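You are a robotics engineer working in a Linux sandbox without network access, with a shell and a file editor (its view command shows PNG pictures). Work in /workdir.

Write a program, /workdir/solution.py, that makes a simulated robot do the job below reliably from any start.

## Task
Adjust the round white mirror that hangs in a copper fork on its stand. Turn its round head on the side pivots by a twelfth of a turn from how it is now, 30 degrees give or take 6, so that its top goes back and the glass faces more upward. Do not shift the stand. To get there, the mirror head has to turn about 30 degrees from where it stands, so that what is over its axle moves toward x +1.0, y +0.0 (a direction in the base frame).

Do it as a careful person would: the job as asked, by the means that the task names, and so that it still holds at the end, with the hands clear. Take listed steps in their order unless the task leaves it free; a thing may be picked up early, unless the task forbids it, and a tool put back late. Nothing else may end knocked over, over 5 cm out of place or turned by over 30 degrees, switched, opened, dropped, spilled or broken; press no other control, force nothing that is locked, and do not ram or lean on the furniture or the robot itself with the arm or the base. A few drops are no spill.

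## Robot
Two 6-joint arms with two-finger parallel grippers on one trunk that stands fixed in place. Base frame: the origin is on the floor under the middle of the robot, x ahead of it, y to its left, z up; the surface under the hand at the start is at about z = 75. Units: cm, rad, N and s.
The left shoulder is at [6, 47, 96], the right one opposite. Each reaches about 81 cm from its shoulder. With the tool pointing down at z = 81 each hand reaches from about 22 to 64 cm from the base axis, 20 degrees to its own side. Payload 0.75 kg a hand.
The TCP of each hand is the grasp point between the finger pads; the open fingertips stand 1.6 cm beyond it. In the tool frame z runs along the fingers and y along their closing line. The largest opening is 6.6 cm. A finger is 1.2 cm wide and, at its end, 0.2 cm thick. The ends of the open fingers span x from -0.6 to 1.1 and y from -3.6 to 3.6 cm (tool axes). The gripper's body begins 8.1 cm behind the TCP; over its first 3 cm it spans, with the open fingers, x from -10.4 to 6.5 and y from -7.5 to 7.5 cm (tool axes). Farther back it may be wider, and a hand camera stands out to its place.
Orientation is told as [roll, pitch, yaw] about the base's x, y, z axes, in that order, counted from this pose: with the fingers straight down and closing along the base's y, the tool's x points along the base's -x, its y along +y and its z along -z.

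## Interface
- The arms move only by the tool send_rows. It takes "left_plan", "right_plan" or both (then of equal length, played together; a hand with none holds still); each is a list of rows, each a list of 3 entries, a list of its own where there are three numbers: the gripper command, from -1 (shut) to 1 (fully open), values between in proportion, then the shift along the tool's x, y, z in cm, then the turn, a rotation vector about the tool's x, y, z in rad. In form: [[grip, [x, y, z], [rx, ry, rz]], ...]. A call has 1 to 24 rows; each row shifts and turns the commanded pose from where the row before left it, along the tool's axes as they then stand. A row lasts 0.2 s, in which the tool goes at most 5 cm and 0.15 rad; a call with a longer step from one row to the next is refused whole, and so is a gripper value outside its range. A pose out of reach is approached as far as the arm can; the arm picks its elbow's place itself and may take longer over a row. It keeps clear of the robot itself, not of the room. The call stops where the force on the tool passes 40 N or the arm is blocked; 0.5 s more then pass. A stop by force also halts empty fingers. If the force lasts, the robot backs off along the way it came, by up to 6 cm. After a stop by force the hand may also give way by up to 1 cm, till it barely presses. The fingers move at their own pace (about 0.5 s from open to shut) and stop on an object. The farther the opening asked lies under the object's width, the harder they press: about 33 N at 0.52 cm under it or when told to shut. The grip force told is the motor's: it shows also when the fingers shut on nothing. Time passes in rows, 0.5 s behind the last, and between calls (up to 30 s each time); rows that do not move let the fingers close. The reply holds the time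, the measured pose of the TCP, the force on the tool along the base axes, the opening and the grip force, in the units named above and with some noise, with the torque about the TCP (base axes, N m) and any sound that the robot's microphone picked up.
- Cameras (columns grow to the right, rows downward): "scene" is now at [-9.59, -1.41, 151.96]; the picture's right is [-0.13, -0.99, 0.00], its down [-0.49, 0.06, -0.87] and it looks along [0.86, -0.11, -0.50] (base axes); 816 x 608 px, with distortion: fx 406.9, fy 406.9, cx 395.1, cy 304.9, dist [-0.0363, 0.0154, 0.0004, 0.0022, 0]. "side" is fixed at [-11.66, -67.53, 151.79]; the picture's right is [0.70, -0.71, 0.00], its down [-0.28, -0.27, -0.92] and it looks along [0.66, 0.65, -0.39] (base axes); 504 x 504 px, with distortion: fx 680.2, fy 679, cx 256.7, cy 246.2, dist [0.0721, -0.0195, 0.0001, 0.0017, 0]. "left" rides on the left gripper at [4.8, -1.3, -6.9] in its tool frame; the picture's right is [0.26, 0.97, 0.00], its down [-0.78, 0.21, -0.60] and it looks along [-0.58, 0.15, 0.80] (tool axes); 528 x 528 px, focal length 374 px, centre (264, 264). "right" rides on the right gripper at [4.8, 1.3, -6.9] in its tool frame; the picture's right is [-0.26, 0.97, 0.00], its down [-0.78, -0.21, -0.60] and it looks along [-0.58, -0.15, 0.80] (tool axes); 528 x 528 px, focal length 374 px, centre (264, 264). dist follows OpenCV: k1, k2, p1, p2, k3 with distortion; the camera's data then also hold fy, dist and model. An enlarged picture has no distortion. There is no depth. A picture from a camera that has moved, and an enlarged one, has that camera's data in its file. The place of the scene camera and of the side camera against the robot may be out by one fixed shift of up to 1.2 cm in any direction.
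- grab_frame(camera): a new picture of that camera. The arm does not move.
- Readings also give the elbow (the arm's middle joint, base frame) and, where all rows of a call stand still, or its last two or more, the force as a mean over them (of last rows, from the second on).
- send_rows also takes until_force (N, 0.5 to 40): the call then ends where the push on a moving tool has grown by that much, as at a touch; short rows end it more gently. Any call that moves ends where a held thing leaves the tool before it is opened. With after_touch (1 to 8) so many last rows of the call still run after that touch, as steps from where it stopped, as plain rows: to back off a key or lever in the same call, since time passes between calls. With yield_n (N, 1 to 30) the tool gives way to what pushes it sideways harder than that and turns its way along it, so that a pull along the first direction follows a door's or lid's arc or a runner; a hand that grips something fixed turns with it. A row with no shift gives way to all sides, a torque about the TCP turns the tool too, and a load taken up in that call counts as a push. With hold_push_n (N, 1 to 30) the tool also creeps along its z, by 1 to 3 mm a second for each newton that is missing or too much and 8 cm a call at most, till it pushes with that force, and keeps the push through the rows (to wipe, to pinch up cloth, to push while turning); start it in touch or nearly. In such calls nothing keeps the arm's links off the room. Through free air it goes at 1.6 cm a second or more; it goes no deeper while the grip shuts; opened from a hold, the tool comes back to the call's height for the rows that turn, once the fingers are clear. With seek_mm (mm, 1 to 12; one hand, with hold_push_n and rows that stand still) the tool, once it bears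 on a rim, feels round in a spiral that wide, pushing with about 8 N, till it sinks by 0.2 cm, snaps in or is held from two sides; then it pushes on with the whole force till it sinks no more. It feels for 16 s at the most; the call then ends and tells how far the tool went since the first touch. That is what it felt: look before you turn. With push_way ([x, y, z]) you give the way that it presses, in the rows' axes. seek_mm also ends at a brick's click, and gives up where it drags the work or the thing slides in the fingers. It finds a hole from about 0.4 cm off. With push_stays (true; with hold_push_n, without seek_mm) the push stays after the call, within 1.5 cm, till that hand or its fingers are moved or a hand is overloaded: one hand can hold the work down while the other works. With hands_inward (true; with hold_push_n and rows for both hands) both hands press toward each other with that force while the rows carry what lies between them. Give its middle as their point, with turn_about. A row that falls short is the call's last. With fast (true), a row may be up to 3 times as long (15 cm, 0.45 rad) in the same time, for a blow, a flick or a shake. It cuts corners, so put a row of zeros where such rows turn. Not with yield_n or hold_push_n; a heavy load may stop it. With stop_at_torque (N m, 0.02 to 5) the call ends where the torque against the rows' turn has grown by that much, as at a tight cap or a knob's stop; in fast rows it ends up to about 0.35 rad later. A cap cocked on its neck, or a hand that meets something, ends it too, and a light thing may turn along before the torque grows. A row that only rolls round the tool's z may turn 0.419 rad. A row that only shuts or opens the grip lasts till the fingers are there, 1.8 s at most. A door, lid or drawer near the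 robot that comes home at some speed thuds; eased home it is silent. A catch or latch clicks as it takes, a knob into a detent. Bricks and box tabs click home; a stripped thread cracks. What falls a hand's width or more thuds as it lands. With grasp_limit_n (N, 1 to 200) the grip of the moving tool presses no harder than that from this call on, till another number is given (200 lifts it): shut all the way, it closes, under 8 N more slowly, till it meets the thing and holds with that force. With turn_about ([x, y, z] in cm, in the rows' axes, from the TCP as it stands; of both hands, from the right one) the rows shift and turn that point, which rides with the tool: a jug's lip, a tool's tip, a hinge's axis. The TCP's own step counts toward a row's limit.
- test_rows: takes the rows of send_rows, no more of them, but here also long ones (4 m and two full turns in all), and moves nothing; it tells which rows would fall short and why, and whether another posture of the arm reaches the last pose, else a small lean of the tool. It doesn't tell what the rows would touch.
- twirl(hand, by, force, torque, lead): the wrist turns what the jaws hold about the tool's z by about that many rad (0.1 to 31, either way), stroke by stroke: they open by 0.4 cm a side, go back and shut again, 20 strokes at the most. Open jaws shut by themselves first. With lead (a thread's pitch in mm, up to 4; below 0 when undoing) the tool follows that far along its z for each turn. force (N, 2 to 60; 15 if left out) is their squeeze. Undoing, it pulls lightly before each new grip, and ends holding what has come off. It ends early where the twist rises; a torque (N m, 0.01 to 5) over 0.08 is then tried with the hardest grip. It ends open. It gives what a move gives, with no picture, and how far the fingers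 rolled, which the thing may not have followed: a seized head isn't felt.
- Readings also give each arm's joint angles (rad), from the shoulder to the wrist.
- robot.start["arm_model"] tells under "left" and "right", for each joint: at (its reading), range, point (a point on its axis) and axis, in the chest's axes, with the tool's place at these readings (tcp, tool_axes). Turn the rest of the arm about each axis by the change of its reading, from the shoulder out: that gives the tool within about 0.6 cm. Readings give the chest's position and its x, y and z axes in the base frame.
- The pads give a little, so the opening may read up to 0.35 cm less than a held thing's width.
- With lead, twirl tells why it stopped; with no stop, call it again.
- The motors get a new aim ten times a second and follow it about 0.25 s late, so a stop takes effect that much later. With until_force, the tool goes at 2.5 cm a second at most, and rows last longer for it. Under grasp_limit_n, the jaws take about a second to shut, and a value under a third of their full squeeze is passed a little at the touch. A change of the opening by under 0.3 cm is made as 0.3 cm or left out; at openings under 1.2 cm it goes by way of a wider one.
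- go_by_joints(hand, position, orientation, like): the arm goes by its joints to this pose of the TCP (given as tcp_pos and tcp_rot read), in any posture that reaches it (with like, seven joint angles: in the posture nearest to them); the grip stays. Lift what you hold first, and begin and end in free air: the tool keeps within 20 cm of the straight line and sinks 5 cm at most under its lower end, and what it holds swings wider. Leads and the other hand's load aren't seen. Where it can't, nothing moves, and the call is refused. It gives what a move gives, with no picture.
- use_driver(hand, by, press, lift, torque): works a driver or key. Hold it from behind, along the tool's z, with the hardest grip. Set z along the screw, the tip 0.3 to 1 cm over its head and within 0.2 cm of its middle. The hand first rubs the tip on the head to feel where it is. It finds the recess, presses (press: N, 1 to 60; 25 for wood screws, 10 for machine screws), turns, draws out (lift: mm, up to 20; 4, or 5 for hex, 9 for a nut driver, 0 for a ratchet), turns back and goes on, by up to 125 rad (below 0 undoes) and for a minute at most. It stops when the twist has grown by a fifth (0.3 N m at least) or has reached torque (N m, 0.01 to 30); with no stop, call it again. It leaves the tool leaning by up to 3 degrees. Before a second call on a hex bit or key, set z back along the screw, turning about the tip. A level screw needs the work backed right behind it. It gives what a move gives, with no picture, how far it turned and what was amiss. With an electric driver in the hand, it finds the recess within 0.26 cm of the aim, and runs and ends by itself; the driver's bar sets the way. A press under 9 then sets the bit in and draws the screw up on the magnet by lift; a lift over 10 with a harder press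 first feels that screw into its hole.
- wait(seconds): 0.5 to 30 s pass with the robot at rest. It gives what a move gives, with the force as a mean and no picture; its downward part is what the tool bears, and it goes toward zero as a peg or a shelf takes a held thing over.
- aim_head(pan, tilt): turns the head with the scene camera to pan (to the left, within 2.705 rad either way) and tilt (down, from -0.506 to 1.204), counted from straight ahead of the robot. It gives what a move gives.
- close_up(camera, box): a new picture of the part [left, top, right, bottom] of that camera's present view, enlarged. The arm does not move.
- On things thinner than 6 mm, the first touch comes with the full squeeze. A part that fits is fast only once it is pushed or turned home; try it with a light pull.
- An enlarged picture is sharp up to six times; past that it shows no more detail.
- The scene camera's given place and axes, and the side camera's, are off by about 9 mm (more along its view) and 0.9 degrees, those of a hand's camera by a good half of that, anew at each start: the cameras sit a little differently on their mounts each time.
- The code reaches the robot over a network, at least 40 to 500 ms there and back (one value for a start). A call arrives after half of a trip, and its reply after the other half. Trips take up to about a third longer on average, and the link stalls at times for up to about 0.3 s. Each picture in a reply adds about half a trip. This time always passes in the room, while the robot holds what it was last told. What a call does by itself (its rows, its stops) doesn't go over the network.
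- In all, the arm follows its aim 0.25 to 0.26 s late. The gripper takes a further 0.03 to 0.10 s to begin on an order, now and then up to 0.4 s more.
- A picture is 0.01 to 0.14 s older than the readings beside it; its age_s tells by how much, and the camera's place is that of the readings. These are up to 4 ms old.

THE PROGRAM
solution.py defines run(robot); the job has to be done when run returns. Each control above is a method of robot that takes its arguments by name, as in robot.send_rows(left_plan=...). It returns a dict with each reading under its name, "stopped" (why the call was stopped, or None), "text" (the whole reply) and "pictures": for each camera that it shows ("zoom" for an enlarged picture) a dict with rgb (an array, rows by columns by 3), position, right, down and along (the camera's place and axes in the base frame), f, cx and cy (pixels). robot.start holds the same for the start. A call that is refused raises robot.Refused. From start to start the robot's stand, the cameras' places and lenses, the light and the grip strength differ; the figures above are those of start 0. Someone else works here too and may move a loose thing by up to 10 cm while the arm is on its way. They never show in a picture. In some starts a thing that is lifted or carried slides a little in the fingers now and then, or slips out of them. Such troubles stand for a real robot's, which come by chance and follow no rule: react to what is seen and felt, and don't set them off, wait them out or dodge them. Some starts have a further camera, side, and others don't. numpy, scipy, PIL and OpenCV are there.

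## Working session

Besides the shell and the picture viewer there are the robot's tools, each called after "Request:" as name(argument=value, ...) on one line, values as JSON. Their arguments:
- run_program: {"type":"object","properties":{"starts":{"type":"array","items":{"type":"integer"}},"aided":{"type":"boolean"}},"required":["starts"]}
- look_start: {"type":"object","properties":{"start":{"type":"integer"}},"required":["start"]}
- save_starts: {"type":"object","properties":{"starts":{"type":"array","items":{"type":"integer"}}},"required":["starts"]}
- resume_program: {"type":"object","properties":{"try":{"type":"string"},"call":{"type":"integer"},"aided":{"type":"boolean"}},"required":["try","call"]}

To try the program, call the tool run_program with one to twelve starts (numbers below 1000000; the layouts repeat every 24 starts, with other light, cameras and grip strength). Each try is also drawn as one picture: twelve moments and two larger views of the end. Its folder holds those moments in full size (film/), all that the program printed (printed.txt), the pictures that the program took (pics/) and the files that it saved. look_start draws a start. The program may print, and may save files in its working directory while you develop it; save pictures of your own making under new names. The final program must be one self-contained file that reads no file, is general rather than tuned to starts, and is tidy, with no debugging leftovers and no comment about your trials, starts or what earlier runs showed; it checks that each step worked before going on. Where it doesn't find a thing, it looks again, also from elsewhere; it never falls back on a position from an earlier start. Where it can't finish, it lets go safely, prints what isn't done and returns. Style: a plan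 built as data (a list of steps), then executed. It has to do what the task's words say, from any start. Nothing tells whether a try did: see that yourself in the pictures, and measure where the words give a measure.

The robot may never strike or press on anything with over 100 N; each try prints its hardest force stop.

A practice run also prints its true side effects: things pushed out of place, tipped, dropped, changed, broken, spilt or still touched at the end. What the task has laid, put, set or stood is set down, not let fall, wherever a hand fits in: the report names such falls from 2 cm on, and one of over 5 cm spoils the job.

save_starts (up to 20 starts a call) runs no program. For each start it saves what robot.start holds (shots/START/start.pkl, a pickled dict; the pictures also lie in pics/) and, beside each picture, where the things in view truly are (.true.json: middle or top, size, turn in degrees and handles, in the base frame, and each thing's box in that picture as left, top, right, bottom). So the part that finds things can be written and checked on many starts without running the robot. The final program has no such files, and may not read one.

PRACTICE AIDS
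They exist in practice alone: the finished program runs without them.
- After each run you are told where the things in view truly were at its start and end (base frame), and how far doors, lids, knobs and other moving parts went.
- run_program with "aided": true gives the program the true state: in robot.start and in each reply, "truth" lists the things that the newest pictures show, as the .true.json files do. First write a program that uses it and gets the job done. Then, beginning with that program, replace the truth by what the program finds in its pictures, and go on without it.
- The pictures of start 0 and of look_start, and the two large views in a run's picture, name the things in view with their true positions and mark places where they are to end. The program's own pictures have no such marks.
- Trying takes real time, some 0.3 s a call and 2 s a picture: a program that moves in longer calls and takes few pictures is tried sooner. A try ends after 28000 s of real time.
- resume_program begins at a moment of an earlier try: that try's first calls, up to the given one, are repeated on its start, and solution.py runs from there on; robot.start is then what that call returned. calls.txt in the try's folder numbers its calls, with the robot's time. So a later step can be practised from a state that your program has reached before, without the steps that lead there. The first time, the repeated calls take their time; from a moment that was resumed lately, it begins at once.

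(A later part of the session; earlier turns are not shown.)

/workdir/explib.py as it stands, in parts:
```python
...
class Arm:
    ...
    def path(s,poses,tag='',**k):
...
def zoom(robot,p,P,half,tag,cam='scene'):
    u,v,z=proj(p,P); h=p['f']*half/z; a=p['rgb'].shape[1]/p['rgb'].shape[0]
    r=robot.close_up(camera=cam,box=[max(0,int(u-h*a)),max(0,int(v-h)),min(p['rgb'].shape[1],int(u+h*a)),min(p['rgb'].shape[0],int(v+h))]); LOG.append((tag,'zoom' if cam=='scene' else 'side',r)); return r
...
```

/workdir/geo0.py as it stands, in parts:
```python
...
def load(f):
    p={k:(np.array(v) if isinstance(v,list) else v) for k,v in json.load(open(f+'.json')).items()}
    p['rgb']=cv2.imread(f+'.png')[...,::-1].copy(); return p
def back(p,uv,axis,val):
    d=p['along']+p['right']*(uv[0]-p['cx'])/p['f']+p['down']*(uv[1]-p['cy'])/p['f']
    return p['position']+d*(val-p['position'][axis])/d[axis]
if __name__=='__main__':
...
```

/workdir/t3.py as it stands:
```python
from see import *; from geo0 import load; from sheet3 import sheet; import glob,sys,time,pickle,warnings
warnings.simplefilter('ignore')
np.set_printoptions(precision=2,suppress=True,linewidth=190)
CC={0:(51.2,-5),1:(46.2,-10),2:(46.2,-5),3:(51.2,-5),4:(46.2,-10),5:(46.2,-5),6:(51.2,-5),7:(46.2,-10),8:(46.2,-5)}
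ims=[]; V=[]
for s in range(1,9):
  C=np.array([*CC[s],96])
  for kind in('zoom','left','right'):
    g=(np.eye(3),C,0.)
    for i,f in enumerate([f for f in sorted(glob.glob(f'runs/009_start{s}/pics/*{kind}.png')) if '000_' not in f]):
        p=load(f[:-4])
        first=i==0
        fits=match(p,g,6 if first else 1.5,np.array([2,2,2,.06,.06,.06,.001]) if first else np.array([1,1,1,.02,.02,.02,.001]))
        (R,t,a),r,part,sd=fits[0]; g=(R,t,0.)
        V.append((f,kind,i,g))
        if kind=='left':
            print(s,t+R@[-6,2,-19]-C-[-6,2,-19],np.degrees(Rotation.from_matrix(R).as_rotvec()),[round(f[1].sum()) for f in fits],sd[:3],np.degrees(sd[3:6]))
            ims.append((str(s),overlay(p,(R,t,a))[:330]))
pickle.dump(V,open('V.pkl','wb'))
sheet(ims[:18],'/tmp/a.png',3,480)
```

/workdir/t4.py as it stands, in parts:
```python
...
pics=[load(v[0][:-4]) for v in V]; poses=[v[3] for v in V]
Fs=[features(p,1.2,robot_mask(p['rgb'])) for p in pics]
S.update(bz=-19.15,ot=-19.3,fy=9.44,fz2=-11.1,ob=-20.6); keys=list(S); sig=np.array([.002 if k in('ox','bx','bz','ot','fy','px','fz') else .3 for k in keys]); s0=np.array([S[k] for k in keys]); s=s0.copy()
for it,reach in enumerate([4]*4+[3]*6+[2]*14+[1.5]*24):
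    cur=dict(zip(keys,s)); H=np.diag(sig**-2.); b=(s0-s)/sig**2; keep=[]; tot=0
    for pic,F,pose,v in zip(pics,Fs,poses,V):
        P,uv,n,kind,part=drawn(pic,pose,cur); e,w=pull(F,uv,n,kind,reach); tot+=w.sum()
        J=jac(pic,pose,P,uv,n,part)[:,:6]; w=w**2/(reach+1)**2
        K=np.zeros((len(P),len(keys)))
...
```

View /tmp/a.png

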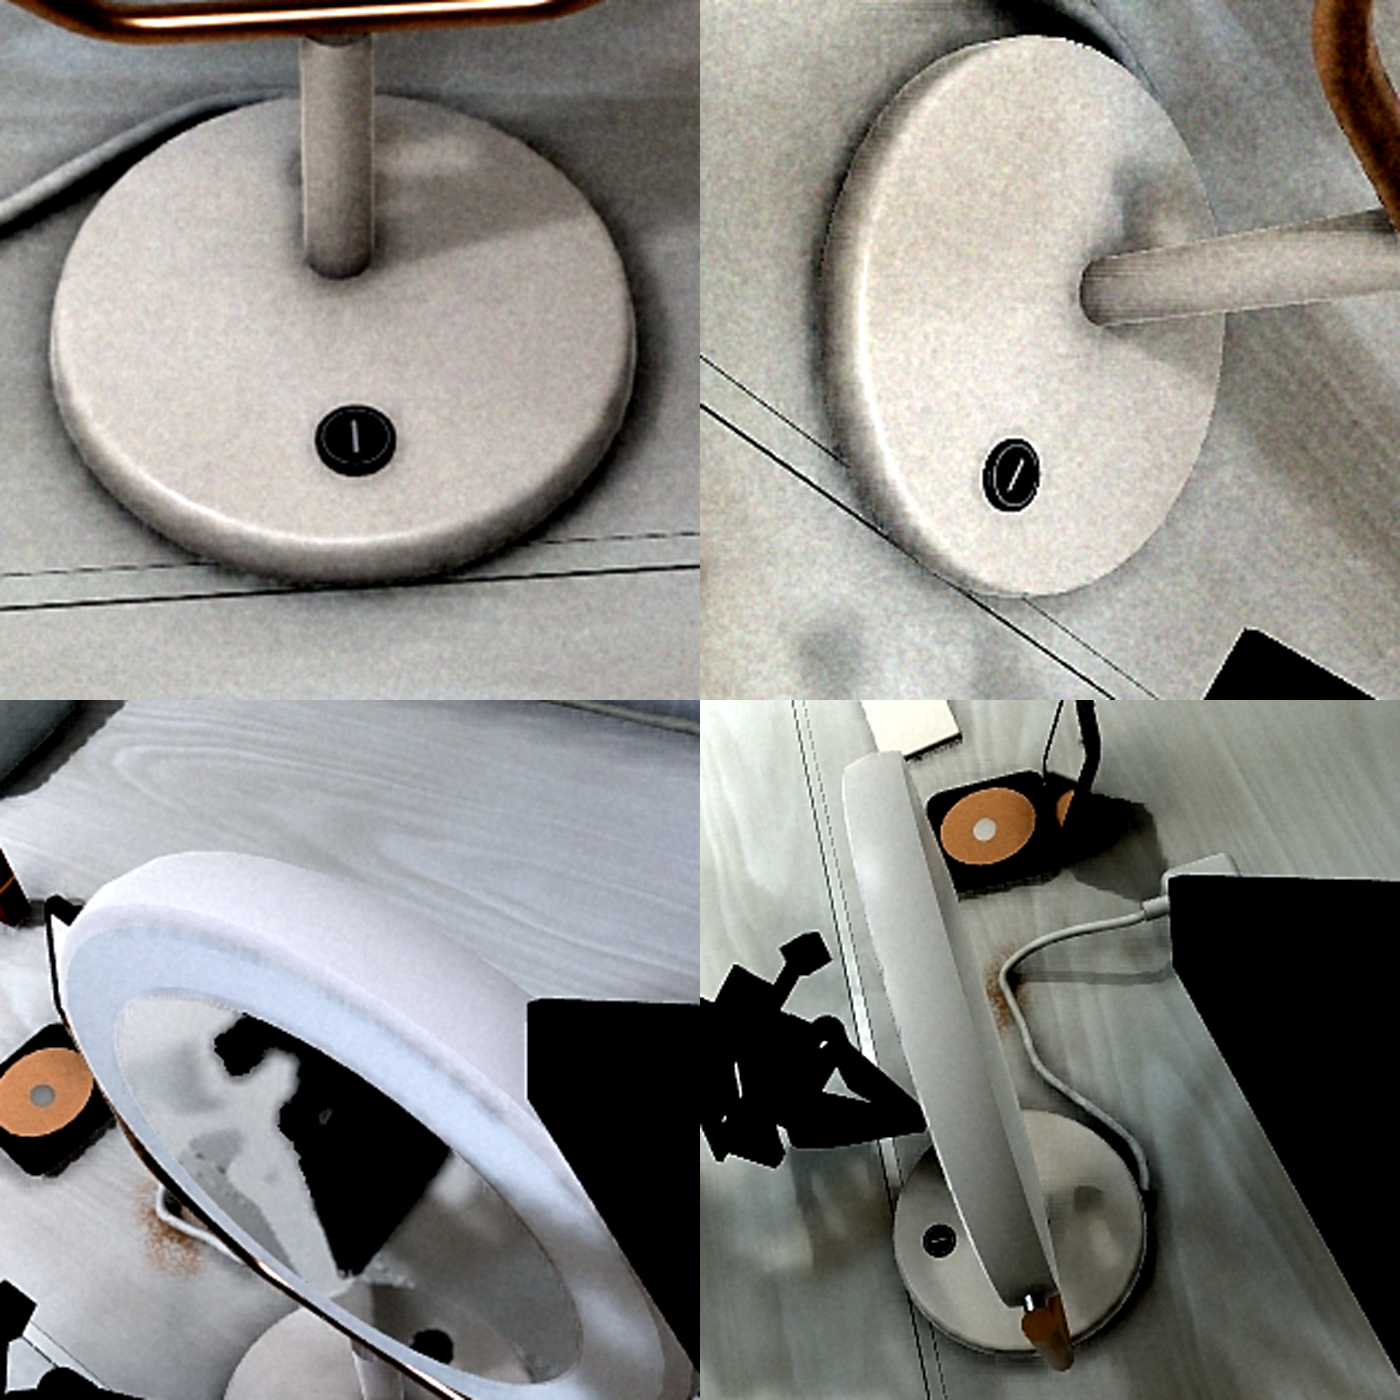

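```bash
cd /workdir; cat > see.py <<'E'
import numpy as np, cv2
from scipy.spatial.transform import Rotation
def rot(v): return Rotation.from_rotvec(v).as_matrix()
def unit(v): return v/np.linalg.norm(v,axis=-1,keepdims=True)
S=dict(hr=8.6,hm=0.4,hf=0.9,r1=8.3,r2=8.35,hb=-0.8,gr=6.55,gx=0.95,dr=8.1,dx=0.9,fy=9.44,fz=-7.3,fy2=4.9,fz2=-10.9,tr=0.41,pr=0.75,
       ox=-1.2,orr=6.8,ot=-19.35,ob=-20.8,oc=0.5,bx=-5.2,br=0.9,bz=-19.2)
import os,pickle
if os.path.exists('/workdir/S2.pkl'): S.update(pickle.load(open('/workdir/S2.pkl','rb')))
PLAIN,VALLEY,COPPER,DARK=range(4)
def tube(corners,radius,eye,gap=0.6,trim=0.7):
    out=[]
    for a,b in zip(corners[:-1],corners[1:]):
        a,b=np.array(a,float),np.array(b,float); length=np.linalg.norm(b-a); t=(b-a)/length
        c=a+np.linspace(trim,length-trim,int(length/gap))[:,None]*t
        n=unit(np.cross(t,c-eye))
        out+=[np.stack([c+s*radius*n,np.tile(t,(len(c),1)),s*n],1) for s in(1,-1)]
    return np.concatenate(out)
def circle(centre,axes,radius,count):
    a=(np.arange(count)+.5)*2*np.pi/count
    n=np.outer(np.cos(a),axes[0])+np.outer(np.sin(a),axes[1])
    return np.stack([centre+radius*n,np.cross(axes[2],n),n],1)
def silhouette(centre,axes,profile,eye,count):
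    """profile: (radius,height) corners from the top face to the bottom face"""
    profile=np.array(profile)
    rings=np.stack([circle(centre+h*axes[2],axes,r,count) for r,h in profile])
    d=np.diff(profile,axis=0)
    normals=np.vstack([[0,1],np.c_[-d[:,1],d[:,0]],[0,-1]])
    faces=normals[:,0,None,None]*rings[0,:,2]+normals[:,1,None,None]*axes[2]
    seen=(faces*(eye-np.concatenate([rings[:1],rings])[:,:,0])).sum(-1)>0
    return rings[seen[1:]!=seen[:-1]]
def outline(angle,eye,S=S):
    H=rot([0,angle,0]); ha=np.array([H[:,2],H[:,1],-H[:,0]]); I=np.eye(3); O=np.zeros(3)
    half=[(0,S['fy'],.5),(0,S['fy'],S['fz']),(0,S['fy2'],S['fz2'])]
    r,c,t=S['orr'],S['oc'],S['ot']
    foot=silhouette(np.array([S['ox'],0,0]),I,[(r-c,t),(r-.3*c,t-.3*c),(r,t-c),(r,S['ob'])],eye,72); low=foot[:,0,2]<t-c-.1
    front=int(unit(eye)@ha[2]>0.25)
    parts=[(silhouette(O,ha,[(S['r1'],S['hf']),(S['hr'],S['hm']),(S['r2'],S['hb'])],eye,80),PLAIN,0),
           (circle(S['gx']*ha[2],ha,S['gr'],64)[:64*front],PLAIN,1),
           (circle(S['dx']*ha[2],ha,S['dr'],40)[:40*front],PLAIN,1),
           (tube(half+[(x,-y,z) for x,y,z in half[::-1]],S['tr'],eye),COPPER,2),
           (tube([(0,0,S['fz2']-.5),(0,0,S['ot'])],S['pr'],eye),PLAIN,3),
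           (foot[~low],PLAIN,4),(foot[low],VALLEY,4),
           (circle(np.array([S['bx'],0,S['bz']]),I,S['br'],24),DARK,5)]
    E=np.concatenate([p[0] for p in parts]); kind=np.concatenate([[p[1]]*len(p[0]) for p in parts]).astype(int); part=np.concatenate([[p[2]]*len(p[0]) for p in parts]).astype(int)
    P=E[:,0]; hidden=np.zeros(len(P),bool)
    for h in(-.8,0,.8):
        s=(h-P@ha[2])/((eye-P)@ha[2]+1e-9); X=P+s[:,None]*(eye-P)
        hidden|=(s>0)&(s<1)&(np.linalg.norm(X,axis=1)<S['hr']+.1)
    keep=~hidden|(part<2)
    return E[keep],kind[keep],part[keep]
def project(pic,P):
    d=P-pic['position']; z=np.maximum(d@pic['along'],1e-3); x=d@pic['right']/z; y=d@pic['down']/z
    if pic.get('dist') is not None:
        k1,k2,p1,p2,k3=pic['dist']; r=np.minimum(x*x+y*y,4); k=1+r*(k1+r*(k2+r*k3))
        x,y=x*k+2*p1*x*y+p2*(r+2*x*x),y*k+p1*(r+2*y*y)+2*p2*x*y
    return np.stack([pic['cx']+pic['f']*x-.5,pic['cy']+pic.get('fy',pic['f'])*y-.5],-1)
def robot_mask(rgb):
    g=cv2.GaussianBlur(rgb.astype(np.float32).mean(2),(0,0),1.5)
    dark=(g<0.45*np.percentile(g,85)).astype(np.uint8)
    n,lab,st,_=cv2.connectedComponentsWithStats(dark)
    edge=np.unique(np.r_[lab[0],lab[-1],lab[:,0],lab[:,-1]])
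    return np.isin(lab,[i for i in edge if i and st[i,4]>2000])
def features(pic,blur,scale,mask=None):
    """scale: px per cm"""
    rgb=pic['rgb'].astype(np.float32); L=np.log(cv2.GaussianBlur(rgb,(0,0),blur)+0.1*rgb.mean())
    grey=L.mean(2); warm=L[...,0]-L[...,2]
    def grad(a): return (cv2.Sobel(a,-1,1,0)+1j*cv2.Sobel(a,-1,0,1))*blur/8*2.5
    g,w=grad(grey),grad(warm)
    def squash(v,level): return v/(np.abs(v)+level)
    plain=g*g+2*w*w; plain=plain/(np.abs(plain)+1e-9)*squash(np.sqrt(np.abs(plain)),0.04)
    wide=0.25*scale; b=cv2.GaussianBlur(grey,(0,0),wide)
    bend=(cv2.Sobel(b,-1,2,0)-cv2.Sobel(b,-1,0,2)+2j*cv2.Sobel(b,-1,1,1))/4*(wide**2+blur**2)
    F=[plain,squash(bend,0.03),squash(0.3*g*np.minimum(1,np.abs(w)/0.05)-w,0.1),squash(g,0.25)]
    F=np.stack(F,-1).astype(np.complex64)
    if mask is not None:
        gap=cv2.distanceTransform((~mask).astype(np.uint8),cv2.DIST_L2,3)
        F[gap<2*blur+2]=0; F[gap<2*blur+3*wide,VALLEY]=0
    return F
def lookup(F,uv,kind,n):
    """edge response at uv (..., N, 2) for samples of given kind and outward image normal n (complex)"""
    u=np.rint(uv[...,0]).astype(int); v=np.rint(uv[...,1]).astype(int)
    inside=(u>=2)&(u<F.shape[1]-2)&(v>=2)&(v<F.shape[0]-2)
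    return (F[v*inside,u*inside,kind]*np.conj(np.where(kind<=VALLEY,n*n,n))).real*inside
def drawn(pic,pose,S=S):
    R,t,angle=pose
    E,kind,part=outline(angle,R.T@(pic['position']-t),S)
    P=E[:,0]@R.T+t; uv=project(pic,P)
    a=(project(pic,P+.05*E[:,1]@R.T)-uv)@[1,1j]; b=(project(pic,P+.05*E[:,2]@R.T)-uv)@[1,1j]
    n=1j*a/(np.abs(a)+1e-9); n*=np.where((n*np.conj(b)).real<0,-1,1)
    return P,uv,n,kind,part
def pull(F,uv,n,kind,reach):
    o=np.linspace(-2.5,2.5,int(max(7*reach,15))|1)*reach
    r=np.maximum(lookup(F,uv+o[:,None,None]*np.c_[n.real,n.imag],kind,n),0)
    w=r**6*np.exp(-.5*(o/reach)**2)[:,None]
    return (o@w)/(w.sum(0)+1e-18), (r*np.exp(-.25*(o/reach)**2)[:,None]).max(0)
def jac(pic,pose,P,uv,n,part):
    R,t,angle=pose
    moves=[np.tile(e,(len(P),1)) for e in np.eye(3)]+[np.cross(e,P-t) for e in np.eye(3)]+[np.cross(R[:,1],P-t)*(part<2)[:,None]]
    return np.stack([((project(pic,P+1e-3*m)-uv)@[1,1j]*np.conj(n)).real*1e3 for m in moves],1)
def refine(pic,Fs,scale,pose,prior,spread,reaches=(.5,.35,.25,.18,.13,.1),S=S):
    R,t,angle=pose
    for reach in np.repeat(reaches,4):
        F=Fs[0] if reach>.3 else Fs[1]
        P,uv,n,kind,part=drawn(pic,(R,t,angle),S)
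        e,w=pull(F,uv,n,kind,max(reach*scale,1.3))
        J=jac(pic,(R,t,angle),P,uv,n,part); w=(w/((reach+.1)*scale))**2
        off=np.r_[prior[1]-t,Rotation.from_matrix(prior[0]@R.T).as_rotvec(),prior[2]-angle]
        A=(J.T*w)@J+np.diag(spread**-2.)
        d=np.linalg.solve(A,(J.T*w)@e+off/spread**2)
        t=t+d[:3]; R=rot(d[3:6])@R; angle+=d[6]
    P,uv,n,kind,part=drawn(pic,(R,t,angle),S)
    r=lookup(Fs[1],uv,kind,n)
    return (R,t,angle),r,part,np.sqrt(np.diag(np.linalg.inv(A)))
def overlay(pic,pose,S=S,k=1):
    im=pic['rgb'][...,::-1].astype(float); im=np.clip(im*190/np.percentile(im,85),0,255).astype(np.uint8).copy()
    im=cv2.resize(im,None,fx=k,fy=k,interpolation=cv2.INTER_CUBIC)
    P,uv,n,kind,part=drawn(pic,pose,S)
    for (u,v),p in zip(uv,part):
        if abs(u)<2000 and abs(v)<2000: cv2.circle(im,(int(((u+.5)*k-.5)*16),int(((v+.5)*k-.5)*16)),20,[(0,0,255),(255,0,0),(0,200,0),(255,0,255),(0,0,255),(0,255,255)][p],-1,cv2.LINE_AA,4)
    return im
def best_spots(score,count,apart):
    score=score.copy(); out=[]
    for _ in range(count):
        i=np.unravel_index(score.argmax(),score.shape); out.append((i,score[i]))
        score[i[0],max(0,i[-2]-apart):i[-2]+apart+1,max(0,i[-1]-apart):i[-1]+apart+1]=-1e9
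    return out
def prep(pic,pose):
    R,t,angle=pose; scale=pic['f']/np.linalg.norm(t+R@[0,0,-10]-pic['position'])
    mask=robot_mask(pic['rgb'])
    return (features(pic,max(.2*scale,1.5),scale,mask),features(pic,max(.08*scale,1),scale,mask)),scale
def match(pic,guess,search,spread,S=S,count=5):
    """search: cm across the view"""
    Fs,scale=prep(pic,guess)
    R,t,angle=guess; mid=t+R@[0,0,-10]; ray=unit(mid-pic['position'])
    k=int(search/.25)+1; g=np.arange(-k,k+1)*.25*scale
    shifts=np.stack(np.meshgrid(g,g),-1)[:,:,None]
    tries=[]
    for dz in(-1,0,1):
        for roll in(-1,0,1):
          for da in((-1,-.5,0,.5,1) if spread[6]>.02 else (0,)):
            Q=rot(ray*roll*spread[3:6].min()); tries.append((Q@R,mid+Q@(t-mid)+ray*dz*spread[:3].max(),angle+da*spread[6]))
    score=[]
    for pose in tries:
        P,uv,n,kind,part=drawn(pic,pose,S); score.append(lookup(Fs[0],uv+shifts,kind,n).sum(-1))
    fits=[]
    for (j,a,b),sc in best_spots(np.array(score),count,3):
        Rj,tj,aj=tries[j]
        depth=(mid-pic['position'])@pic['along']
        tj=tj+(pic['right']*g[b]+pic['down']*g[a])*depth/pic['f']
        fits.append(refine(pic,Fs,scale,(Rj,tj,aj),guess,spread,S=S,reaches=(.5,.35,.25,.18,.13,.1)[len(fits)%2*2:]))
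    fits.sort(key=lambda f:-f[1].sum())
    return fits
E
python3 t3.py > /tmp/t3.txt
python3 - <<'E'
s=open('/workdir/t4.py').read()
s=s.replace("S.update(bz=-19.15,ot=-19.3,fy=9.44,fz2=-11.1,ob=-20.6); ","").replace("('ox','bx','bz','ot','fy','px','fz')","('ox','bx','bz','fy','fz','orr')")
s=s.replace("Fs=[features(p,1.2,robot_mask(p['rgb'])) for p in pics]","Fs=[(lambda a:(a[0][1],a[1]))(prep(p,q)) for p,q in zip(pics,poses)]")
s=s.replace("[4]*4+[3]*6+[2]*14+[1.5]*24","[.2]*8+[.14]*8+[.1]*16").replace("for pic,F,pose,v in","for pic,(F,scale),pose,v in").replace("kind,reach)","kind,max(1.3,reach*scale))").replace("w=w**2/(reach+1)**2","w=(w/((reach+.1)*scale))**2").replace("S.pkl","S2.pkl")
open('/workdir/t4.py','w').write(s)
E
time python3 t4.py
```

```text
7 8025 {'hr': 8.55, 'hm': 0.58, 'hf': 1.08, 'r1': 8.14, 'r2': 8.39, 'hb': -0.52, 'gr': 6.49, 'gx': 1.16, 'dr': 8.15, 'dx': 1.1, 'fy': 9.44, 'fz': -7.3, 'fy2': 4.91, 'fz2': -10.91, 'tr': 0.4, 'pr': 0.73, 'ox': -1.2, 'orr': 6.8, 'ot': -19.35, 'ob': -20.94, 'oc': 0.64, 'bx': -5.2, 'br': 0.8, 'bz': -19.2}
15 7944 {'hr': 8.56, 'hm': 0.51, 'hf': 1.04, 'r1': 8.12, 'r2': 8.41, 'hb': -0.62, 'gr': 6.5, 'gx': 1.02, 'dr': 8.13, 'dx': 1.04, 'fy': 9.44, 'fz': -7.3, 'fy2': 4.85, 'fz2': -10.87, 'tr': 0.4, 'pr': 0.75, 'ox': -1.2, 'orr': 6.8, 'ot': -19.4, 'ob': -20.95, 'oc': 0.61, 'bx': -5.2, 'br': 0.81, 'bz': -19.2}
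23 7902 {'hr': 8.56, 'hm': 0.54, 'hf': 1.02, 'r1': 8.13, 'r2': 8.43, 'hb': -0.64, 'gr': 6.5, 'gx': 0.98, 'dr': 8.12, 'dx': 1.02, 'fy': 9.44, 'fz': -7.3, 'fy2': 4.83, 'fz2': -10.88, 'tr': 0.4, 'pr': 0.75, 'ox': -1.2, 'orr': 6.8, 'ot': -19.48, 'ob': -20.98, 'oc': 0.55, 'bx': -5.2, 'br': 0.81, 'bz': -19.2}
31 7903 {'hr': 8.56, 'hm': 0.56, 'hf': 1.01, 'r1': 8.14, 'r2': 8.43, 'hb': -0.64, 'gr': 6.5, 'gx': 0.98, 'dr': 8.12, 'dx': 1.02, 'fy': 9.44, 'fz': -7.3, 'fy2': 4.83, 'fz2': -10.89, 'tr': 0.4, 'pr': 0.75, 'ox': -1.2, 'orr': 6.8, 'ot': -19.49, 'ob': -20.98, 'oc': 0.55, 'bx': -5.2, 'br': 0.81, 'bz': -19.2}
[0.02 0.04 0.02 0.04 0.02 0.04 0.01 0.02 0.01 0.02 0.   0.   0.05 0.02 0.01 0.01 0.   0.   0.12 0.04 0.14 0.   0.01 0.  ]
[[ 47.05  -9.11  95.     0.31   0.07   0.08]
 [ 47.46  -5.79  95.78  -0.47   0.31  -0.65]
 [ 49.87  -5.25  96.51   0.6    0.48  -0.35]
 [ 49.33 -11.26  94.94  -0.46  -0.09  -0.67]
 [ 48.72  -4.63  93.38   0.24   0.79   0.46]
 [ 52.68  -3.43  96.48  -0.3    0.12   0.33]
 [ 45.09  -9.39  96.25   0.53   0.7    0.34]
 [ 47.9   -4.72  96.38   0.58   0.06  -0.75]
 [ 50.73  -4.32  96.36  -0.78   0.02   0.59]
 [ 50.74  -4.32  96.34  -0.92   0.12   0.6 ]
 [ 50.87  -3.62  96.67  -0.68   0.06  -0.03]]
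real	0m34.632s
user	0m34.404s
sys	0m0.448s
```

```bash
cd /workdir; ls S2.pkl; cp /tmp/a.png /tmp/b.png; cat > t5.py <<'E'
from see import *; from geo0 import load; import glob,time,pickle
np.set_printoptions(precision=2,suppress=True,linewidth=190)
CC={0:(51.2,-5),1:(46.2,-10),2:(46.2,-5),3:(51.2,-5),4:(46.2,-10),5:(46.2,-5),6:(51.2,-5),7:(46.2,-10),8:(46.2,-5)}
for s in range(1,9):
    C=np.array([*CC[s],96]); o=f'{s} '
    fs=glob.glob(f'runs/009_start{s}/pics/*zoom.png')+sorted(glob.glob(f'runs/009_start{s}/pics/*right.png'))[1:3]
    for f in fs:
        p=load(f[:-4]); t0=time.time()
        z='zoom' in f
        fits=match(p,(np.eye(3),C,np.radians(6)),4,np.array([2,2,2,.02,.02,.1,.25]) if z else np.array([2,2,2,.06,.06,.06,.25]))
        (R,t,a),r,part,sd=fits[0]
        o+=f'| {np.degrees(a):5.1f}+-{np.degrees(sd[6]):.1f} {[round(f[1].sum()) for f in fits]} {time.time()-t0:.1f}s'
    print(o)
p=load('runs/008_start0/pics/043_zoom')
for a0 in (15,25,35):
    fits=match(p,(np.eye(3),np.array([51.,-5,96]),np.radians(a0)),4,np.array([2,2,2,.02,.02,.1,.25])); print([(round(np.degrees(f[0][2]),1),round(f[1].sum())) for f in fits],np.degrees(fits[0][3][6]))
E
python3 t5.py
```

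```text
S2.pkl
1 |  -0.8+-0.4 [295, 295, 295, 295, 295] 1.2s|   2.7+-0.3 [169, 169, 169, 165, 160] 0.8s|   0.0+-0.3 [153, 151, 112, 111, 101] 0.8s
2 |  -0.8+-0.4 [290, 290, 290, 290, 214] 1.1s|  -0.2+-0.3 [224, 199, 199, 198, 189] 0.8s|  -0.2+-0.2 [201, 200, 200, 174, 142] 0.8s
3 |  -0.5+-0.4 [288, 288, 288, 288, 288] 1.1s|  -0.0+-0.3 [224, 224, 224, 203, 195] 0.8s|   0.1+-0.2 [201, 201, 166, 166, 154] 0.8s
4 |  -0.7+-0.4 [291, 291, 291, 291, 291] 1.1s|   0.3+-0.3 [195, 195, 194, 194, 194] 0.8s|  -0.4+-0.2 [189, 188, 188, 188, 157] 0.8s
5 |  -0.6+-0.4 [296, 296, 296, 296, 296] 1.1s|   0.1+-0.3 [229, 229, 229, 228, 206] 0.8s|   0.0+-0.2 [209, 209, 209, 208, 186] 0.8s
6 |  -0.3+-0.4 [294, 294, 294, 294, 294] 1.1s|  -0.2+-0.2 [223, 223, 223, 223, 207] 0.8s|  -0.2+-0.2 [210, 210, 190, 179, 168] 0.8s
7 |  -0.4+-0.4 [294, 294, 294, 294, 294] 1.1s|   0.0+-0.3 [237, 237, 237, 228, 176] 0.8s|   0.0+-0.2 [217, 217, 217, 171, 123] 0.8s
8 |  -0.5+-0.4 [299, 299, 299, 218, 216] 1.1s|  -0.0+-0.3 [221, 220, 220, 219, 155] 0.8s|   0.1+-0.3 [206, 150, 147, 136, 132] 0.8s
[(np.float64(28.5), 228), (np.float64(28.5), 228), (np.float64(28.5), 228), (np.float64(28.5), 228), (np.float64(28.5), 228)] 1.2138452691296007
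[(np.float64(28.6), 227), (np.float64(28.6), 227), (np.float64(28.6), 227), (np.float64(28.6), 227), (np.float64(28.6), 226)] 1.22841415218242
[(np.float64(28.8), 227), (np.float64(28.8), 227), (np.float64(28.8), 227), (np.float64(28.8), 227), (np.float64(28.8), 227)] 1.2434227710203491
```

View /tmp/b.png

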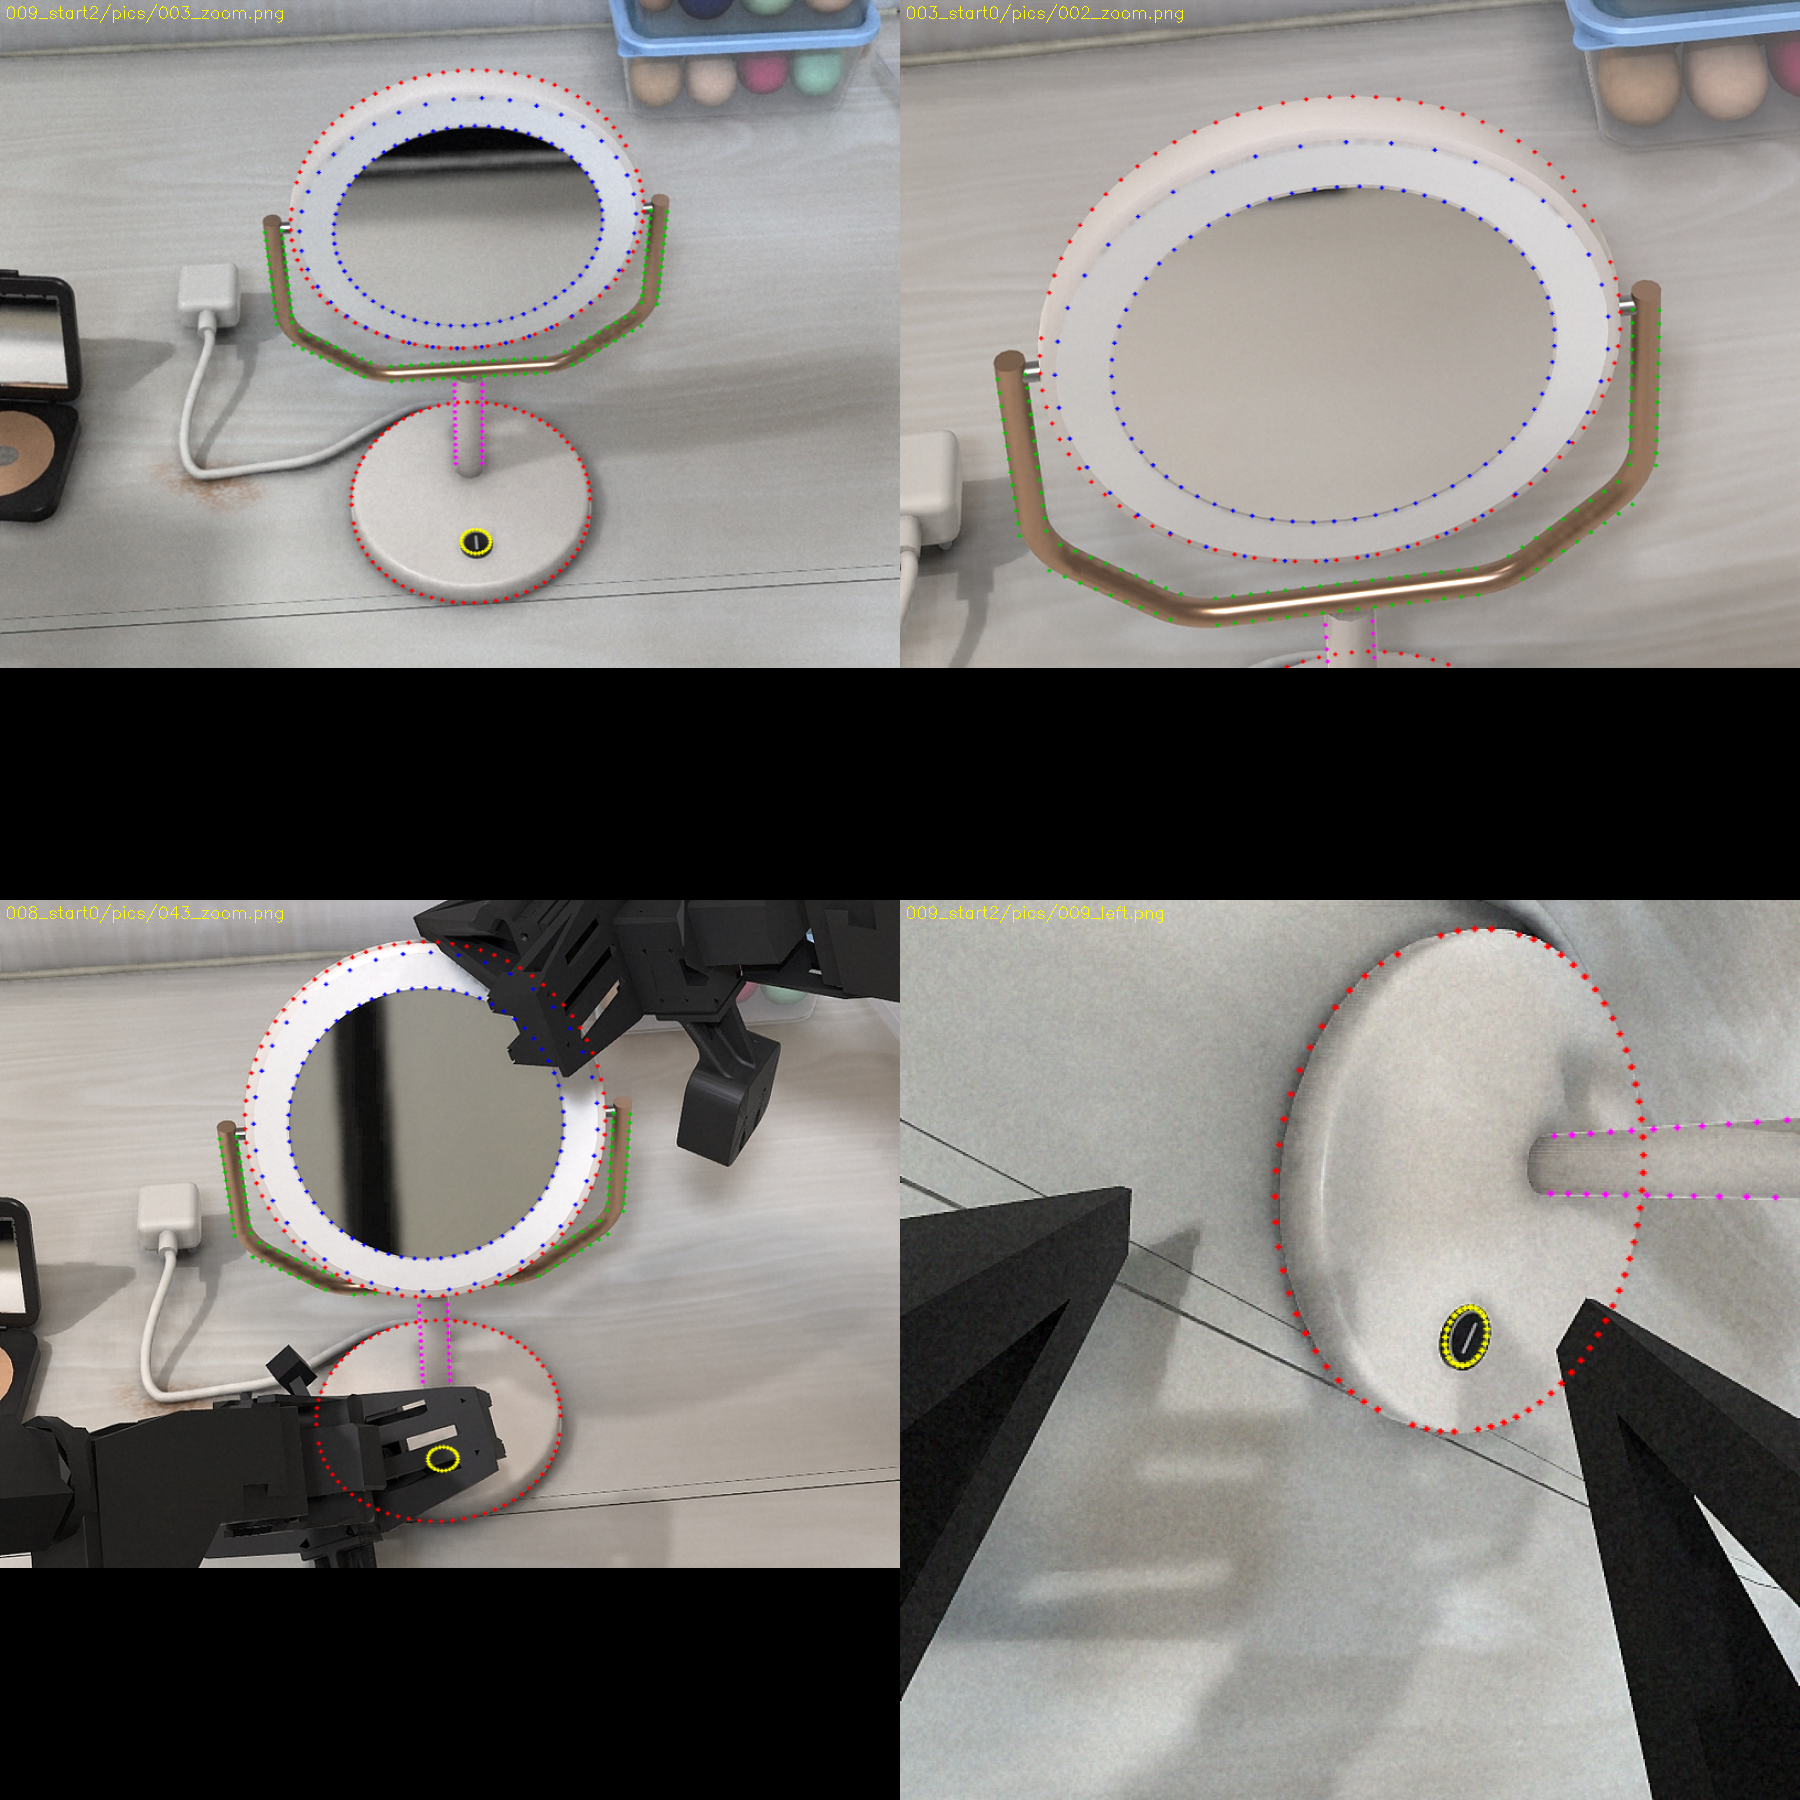

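```bash
cd /workdir; cat >> see.py <<'E'
def sweep(pic,z=96.):
    scale=pic['f']/85; F=features(pic,1.5,scale,robot_mask(pic['rgb']))
    g=np.arange(-6,6,.5); grid=np.stack(np.meshgrid(g,g,[0]),-1).reshape(-1,3); found=[]
    for x in range(30,85,12):
        for y in range(-48,49,12):
            for yaw in(-.3,0,.3):
                pose=(rot([0,0,yaw]),np.array([x,y,z]),0.)
                P,uv,n,kind,part=(a[::2] for a in drawn(pic,pose))
                slope=np.stack([project(pic,P+e)-uv for e in np.eye(3)])
                score=lookup(F,uv+np.tensordot(grid,slope,1),kind,n)@np.where(kind>=COPPER,3.,1.)
                found.append((score.max(),(pose[0],pose[1]+grid[score.argmax()],0.)))
    found.sort(key=lambda f:-f[0]); return found
def tips(rgb):
    m=robot_mask(rgb); v,u=np.nonzero(m); out=[]
    for side,(cu,cv_) in zip((1,-1),((0,1),(1,0))):
        pass
E
cat > t6.py <<'E'
from see import *; import pickle,json,time
np.set_printoptions(precision=1,suppress=True,linewidth=190)
o=[]
for s in range(40):
    st=pickle.load(open(f'shots/{s}/start.pkl','rb')); p=st['pictures']['scene']
    C=np.array([t for t in json.load(open(f'shots/{s}/pics/000_scene.true.json'))['things'] if t['name']=='mirror head'][0]['centre'])
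    t0=time.time(); f=sweep(p); b=f[0][1][1]
    other=max(x[0] for x in f if np.linalg.norm(x[1][1]-b)>14)
    o.append(f'{s}:{(b-C)[:2]} {f[0][0]:.0f}/{other:.0f}')
print(' '.join(o),time.time()-t0)
E
python3 t6.py
python3 - <<'E'
import cv2,numpy as np,glob
Z=[]
for s,h,i in ((1,'left','007'),(3,'left','007'),(2,'right','015'),(6,'right','015')):
    im=cv2.imread(f'/workdir/runs/009_start{s}/pics/{i}_{h}.png'); Z.append((255*(im/255.)**.5).astype(np.uint8))
for s,h in ((1,'left'),(3,'left'),(2,'right'),(6,'right')):
    im=cv2.imread(f'/workdir/shots/{s}/pics/000_{h}.png'); Z.append((255*(im/255.)**.5).astype(np.uint8))
cv2.imwrite('/tmp/a.png',cv2.resize(np.vstack([np.hstack(Z[:4]),np.hstack(Z[4:])]),None,fx=.75,fy=.75))
E
```

```text
0:[-0.2  0.5] 246/65 1:[-0.2  1. ] 237/83 2:[ 0.8 -0.5] 251/65 3:[-1.2  0. ] 235/59 4:[ 2.3 -1. ] 234/73 5:[0.3 0.5] 192/66 6:[1.8 1.5] 226/58 7:[-1.7  0.5] 241/71 8:[2.3 0. ] 252/59 9:[-0.2  0.5] 235/67 10:[ 0.3 -0.5] 259/64 11:[ 2.8 -1. ] 249/76 12:[ 1.8 -1. ] 231/66 13:[-1.2  0.5] 242/66 14:[0.3 0. ] 248/68 15:[-0.2 -0.5] 225/63 16:[-1.7 -1. ] 238/67 17:[-0.7  0. ] 216/69 18:[ 0.3 -0.5] 226/64 19:[-1.2  0. ] 231/64 20:[-1.2  1. ] 208/63 21:[0.3 0. ] 181/60 22:[2.3 0.5] 247/64 23:[-0.7 -3. ] 225/65 24:[-2.2  0. ] 169/64 25:[ 0.3 -2. ] 209/71 26:[ 1.3 -2.5] 225/67 27:[0.8 1. ] 209/63 28:[-1.2 -0.5] 237/61 29:[-1.2  0.5] 222/67 30:[-3.7 -3. ] 229/66 31:[-1.2  0. ] 229/62 32:[-0.7 -1. ] 243/61 33:[1.8 0. ] 226/62 34:[0.8 2. ] 241/65 35:[-1.2 -1. ] 232/80 36:[-0.7 -2.5] 197/69 37:[-0.2  0. ] 219/65 38:[ 2.3 -2.5] 245/63 39:[0.3 0.5] 225/59 0.4008066654205322
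```

View /tmp/a.png

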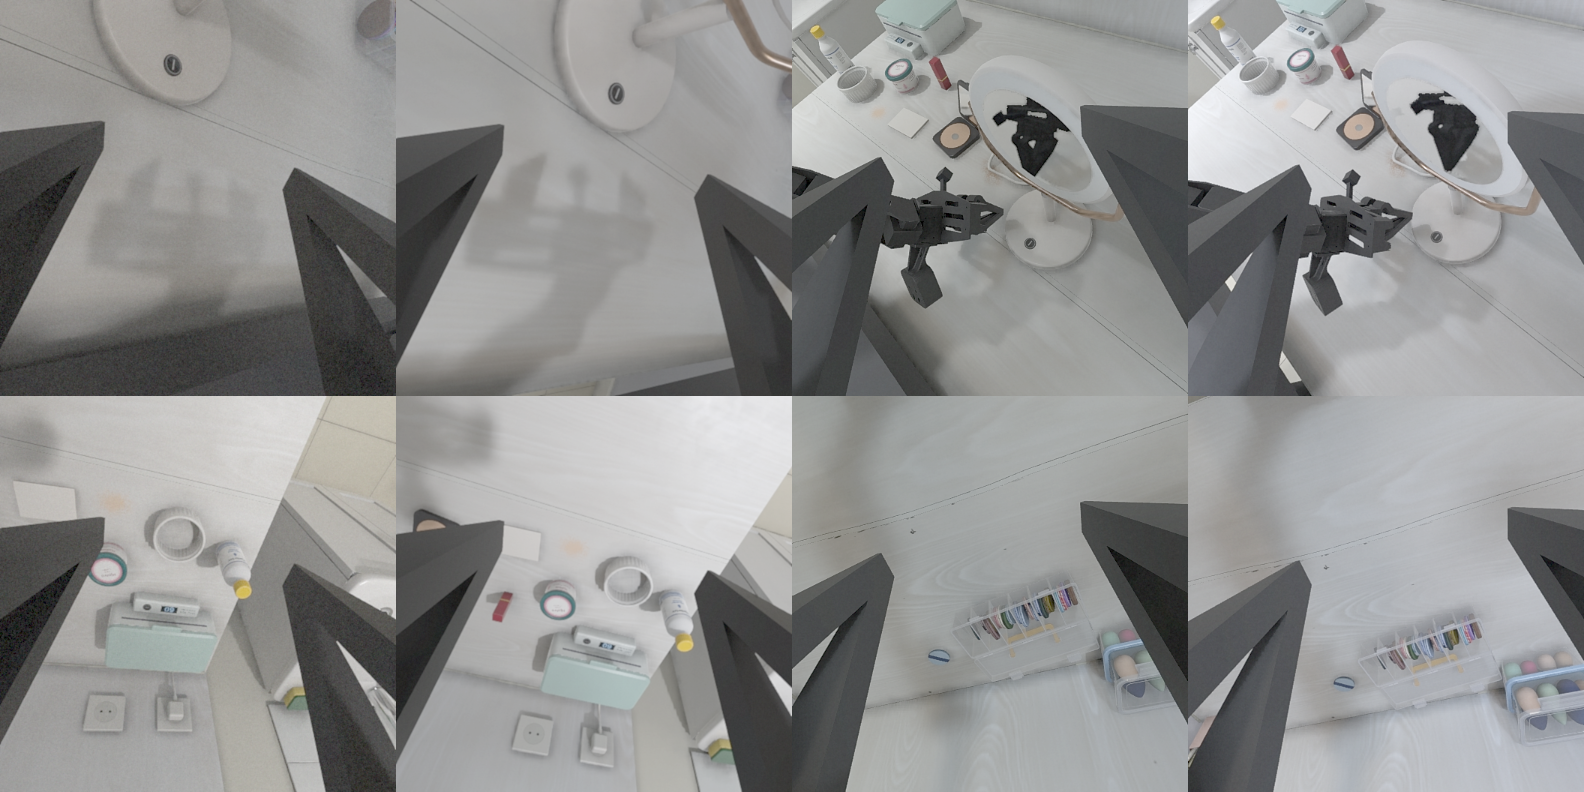

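```bash
cd /workdir; cat stiff.py; python3 stiff.py 2>&1 | tail -30; python3 - <<'E'
import pickle,numpy as np
s=pickle.load(open('/workdir/shots/0/start.pkl','rb'))
print(s['arm_model']['left']); print(s['arm_model'].keys())
E
```

```text
import pickle,glob,sys,numpy as np,kin
from scipy.spatial.transform import Rotation as Ro
np.set_printoptions(precision=3,suppress=True,linewidth=170)
def jac(q,h):
    P,T=kin.fk(q,h); J=[]
    for i in range(7):
        d=np.array(q,float); d[i]+=1e-5; p,t=kin.fk(d,h)
        J.append(np.r_[(p-P)/100,Ro.from_matrix(t@T.T).as_rotvec()]/1e-5)
    return np.array(J).T
if __name__=='__main__':
  X={i:[] for i in range(7)}
  for f in sys.argv[1:]:
    m,D=pickle.load(open(f,'rb')); kin.s['arm_model']=m
    for h,tag,p,R,r in D:
        if r['stopped']: break
        q=np.array(r[h+'_joint angles']); pm=np.array(r[h+'_tcp_pos']); Rm=Ro.from_euler('xyz',r[h+'_tcp_rot']).as_matrix()@np.diag([-1.,1,-1])
        J=jac(q,h)
        dq=np.linalg.pinv(J)@np.r_[(p-pm)/100,Ro.from_matrix(R@Rm.T).as_rotvec()]
        tau=-J.T@np.r_[r[h+'_force'],r[h+'_torque']]
        print(h[0],f'{tag:8s}',dq[[0,1,3,4,5,6]],tau[[0,1,3,4,5,6]].round(2))
        for i in X: X[i].append((dq[i],tau[i]))
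  for i in (0,1,3,4,5,6):
    a=np.array(X[i]); print(i,np.polyfit(a[:,0],a[:,1],1),np.corrcoef(a.T)[0,1])
Traceback (most recent call last):
  File "/workdir/stiff.py", line 23, in <module>
    a=np.array(X[i]); print(i,np.polyfit(a[:,0],a[:,1],1),np.corrcoef(a.T)[0,1])
                                         ~^^^^^
IndexError: too many indices for array: array is 1-dimensional, but 2 were indexed
{'at': [0.00192, -0.3351, 0.0, 1.58458, -0.0014, 1.89979, 0.00244], 'range': [[-3.05433, 3.05433], [-1.81514, 1.22173], [0.0, 0.0], [0.03491, 3.10669], [-3.05433, 3.05433], [-1.8326, 2.19911], [-3.05433, 3.05433]], 'point': [[6.0, 47.0, -4.81], [6.0, 47.0, 0.0], [6.0, 47.0, 0.0], [1.76, 47.01, 30.29], [20.73, 46.97, 36.61], [30.22, 46.95, 39.77], [30.14, 46.97, 29.29]], 'axis': [[0.0, 0.0, -1.0], [0.002, 1.0, 0.0], [0.0, 0.0, 0.0], [0.002, 1.0, 0.0], [-0.9488, 0.0019, -0.3159], [0.0015, 1.0, 0.0014], [0.0077, -0.0014, 1.0]], 'slides': [False, False, False, False, False, False, False], 'tcp': [30.08, 46.98, 19.79], 'tool_axes': [[-1.0, -0.0017, 0.0069], [-0.0017, 1.0, 0.0014], [-0.0069, 0.0014, -1.0]]}
dict_keys(['left', 'right'])
```

```bash
cd /workdir; cat > t7.py <<'E'
from see import *; import pickle,glob; from geo0 import load
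from scipy.optimize import least_squares
np.set_printoptions(precision=2,suppress=True,linewidth=190)
R0=np.diag([-1.,1,-1])
def corners(rgbs):
    g=[cv2.GaussianBlur(x.astype(np.float32).mean(2),(0,0),1.) for x in rgbs]
    dark=(np.max([x/np.percentile(x,85) for x in g],0)<0.5).astype(np.uint8)
    n,lab,st,_=cv2.connectedComponentsWithStats(dark)
    v,u=np.nonzero(dark.astype(bool)&(st[lab,4]>5000)); w=dark.shape[1]; out=[]
    for sgn in(1,-1):
        k=sgn*(u-w/2)<0; i=np.argmax(sgn*u[k]*.7-v[k]); out.append((u[k][i],v[k][i]))
    return np.array(out,float)
for h in('left','right'):
    D=[]
    for s in range(40):
        st=pickle.load(open(f'shots/{s}/start.pkl','rb')); p=st['pictures'][h]
        tp=np.array(st[h+'_tcp_pos']); T=Rotation.from_euler('xyz',st[h+'_tcp_rot']).as_matrix()@R0
        c=corners([p['rgb']])
        f=lambda d:(project(p,tp+(np.array([[.6,-3.35,1.6],[.6,3.35,1.6]])+d)@T.T)-c).ravel()
        r=least_squares(f,np.zeros(3)); D.append(np.r_[r.x,np.abs(r.fun).max()])
        if 1<=s<=3:
            far=load(sorted(glob.glob(f'runs/009_start{s}/pics/*{h}.png'))[1][:-4]); print(c.ravel(),corners([p['rgb'],far['rgb']]).ravel(),r.x)
    D=np.array(D); print(h,'mean',D.mean(0),'median',np.median(D,0),'sd',D.std(0),'max',np.abs(D).max(0))
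E
python3 t7.py
```

```text
[137. 162. 376. 142.] [137. 162. 393. 224.] [ 0.19 -0.34  2.32]
[ 68. 122. 369. 254.] [133. 169. 402. 234.] [ 0.76 -1.1  -1.27]
[ 44.  16. 416. 233.] [142. 167. 416. 233.] [ 2.33 -1.08 -2.25]
left mean [ 1.14 -0.06 -0.45 26.04] median [ 1.13  0.08 -0.46 25.58] sd [ 0.68  0.58  0.93 15.44] max [ 2.35  1.92  2.54 66.22]
[130. 237. 376. 177.] [130. 238. 376. 177.] [-0.37 -0.29  0.13]
[118. 209. 385. 142.] [118. 210. 385. 142.] [ 0.74 -0.26 -0.09]
[136. 204. 401. 136.] [136. 205. 401. 136.] [0.51 0.33 0.08]
right mean [ 0.29 -0.01 -0.08  0.68] median [ 0.31 -0.01 -0.1   0.65] sd [0.39 0.36 0.45 0.42] max [1.1  0.67 1.17 1.44]
```

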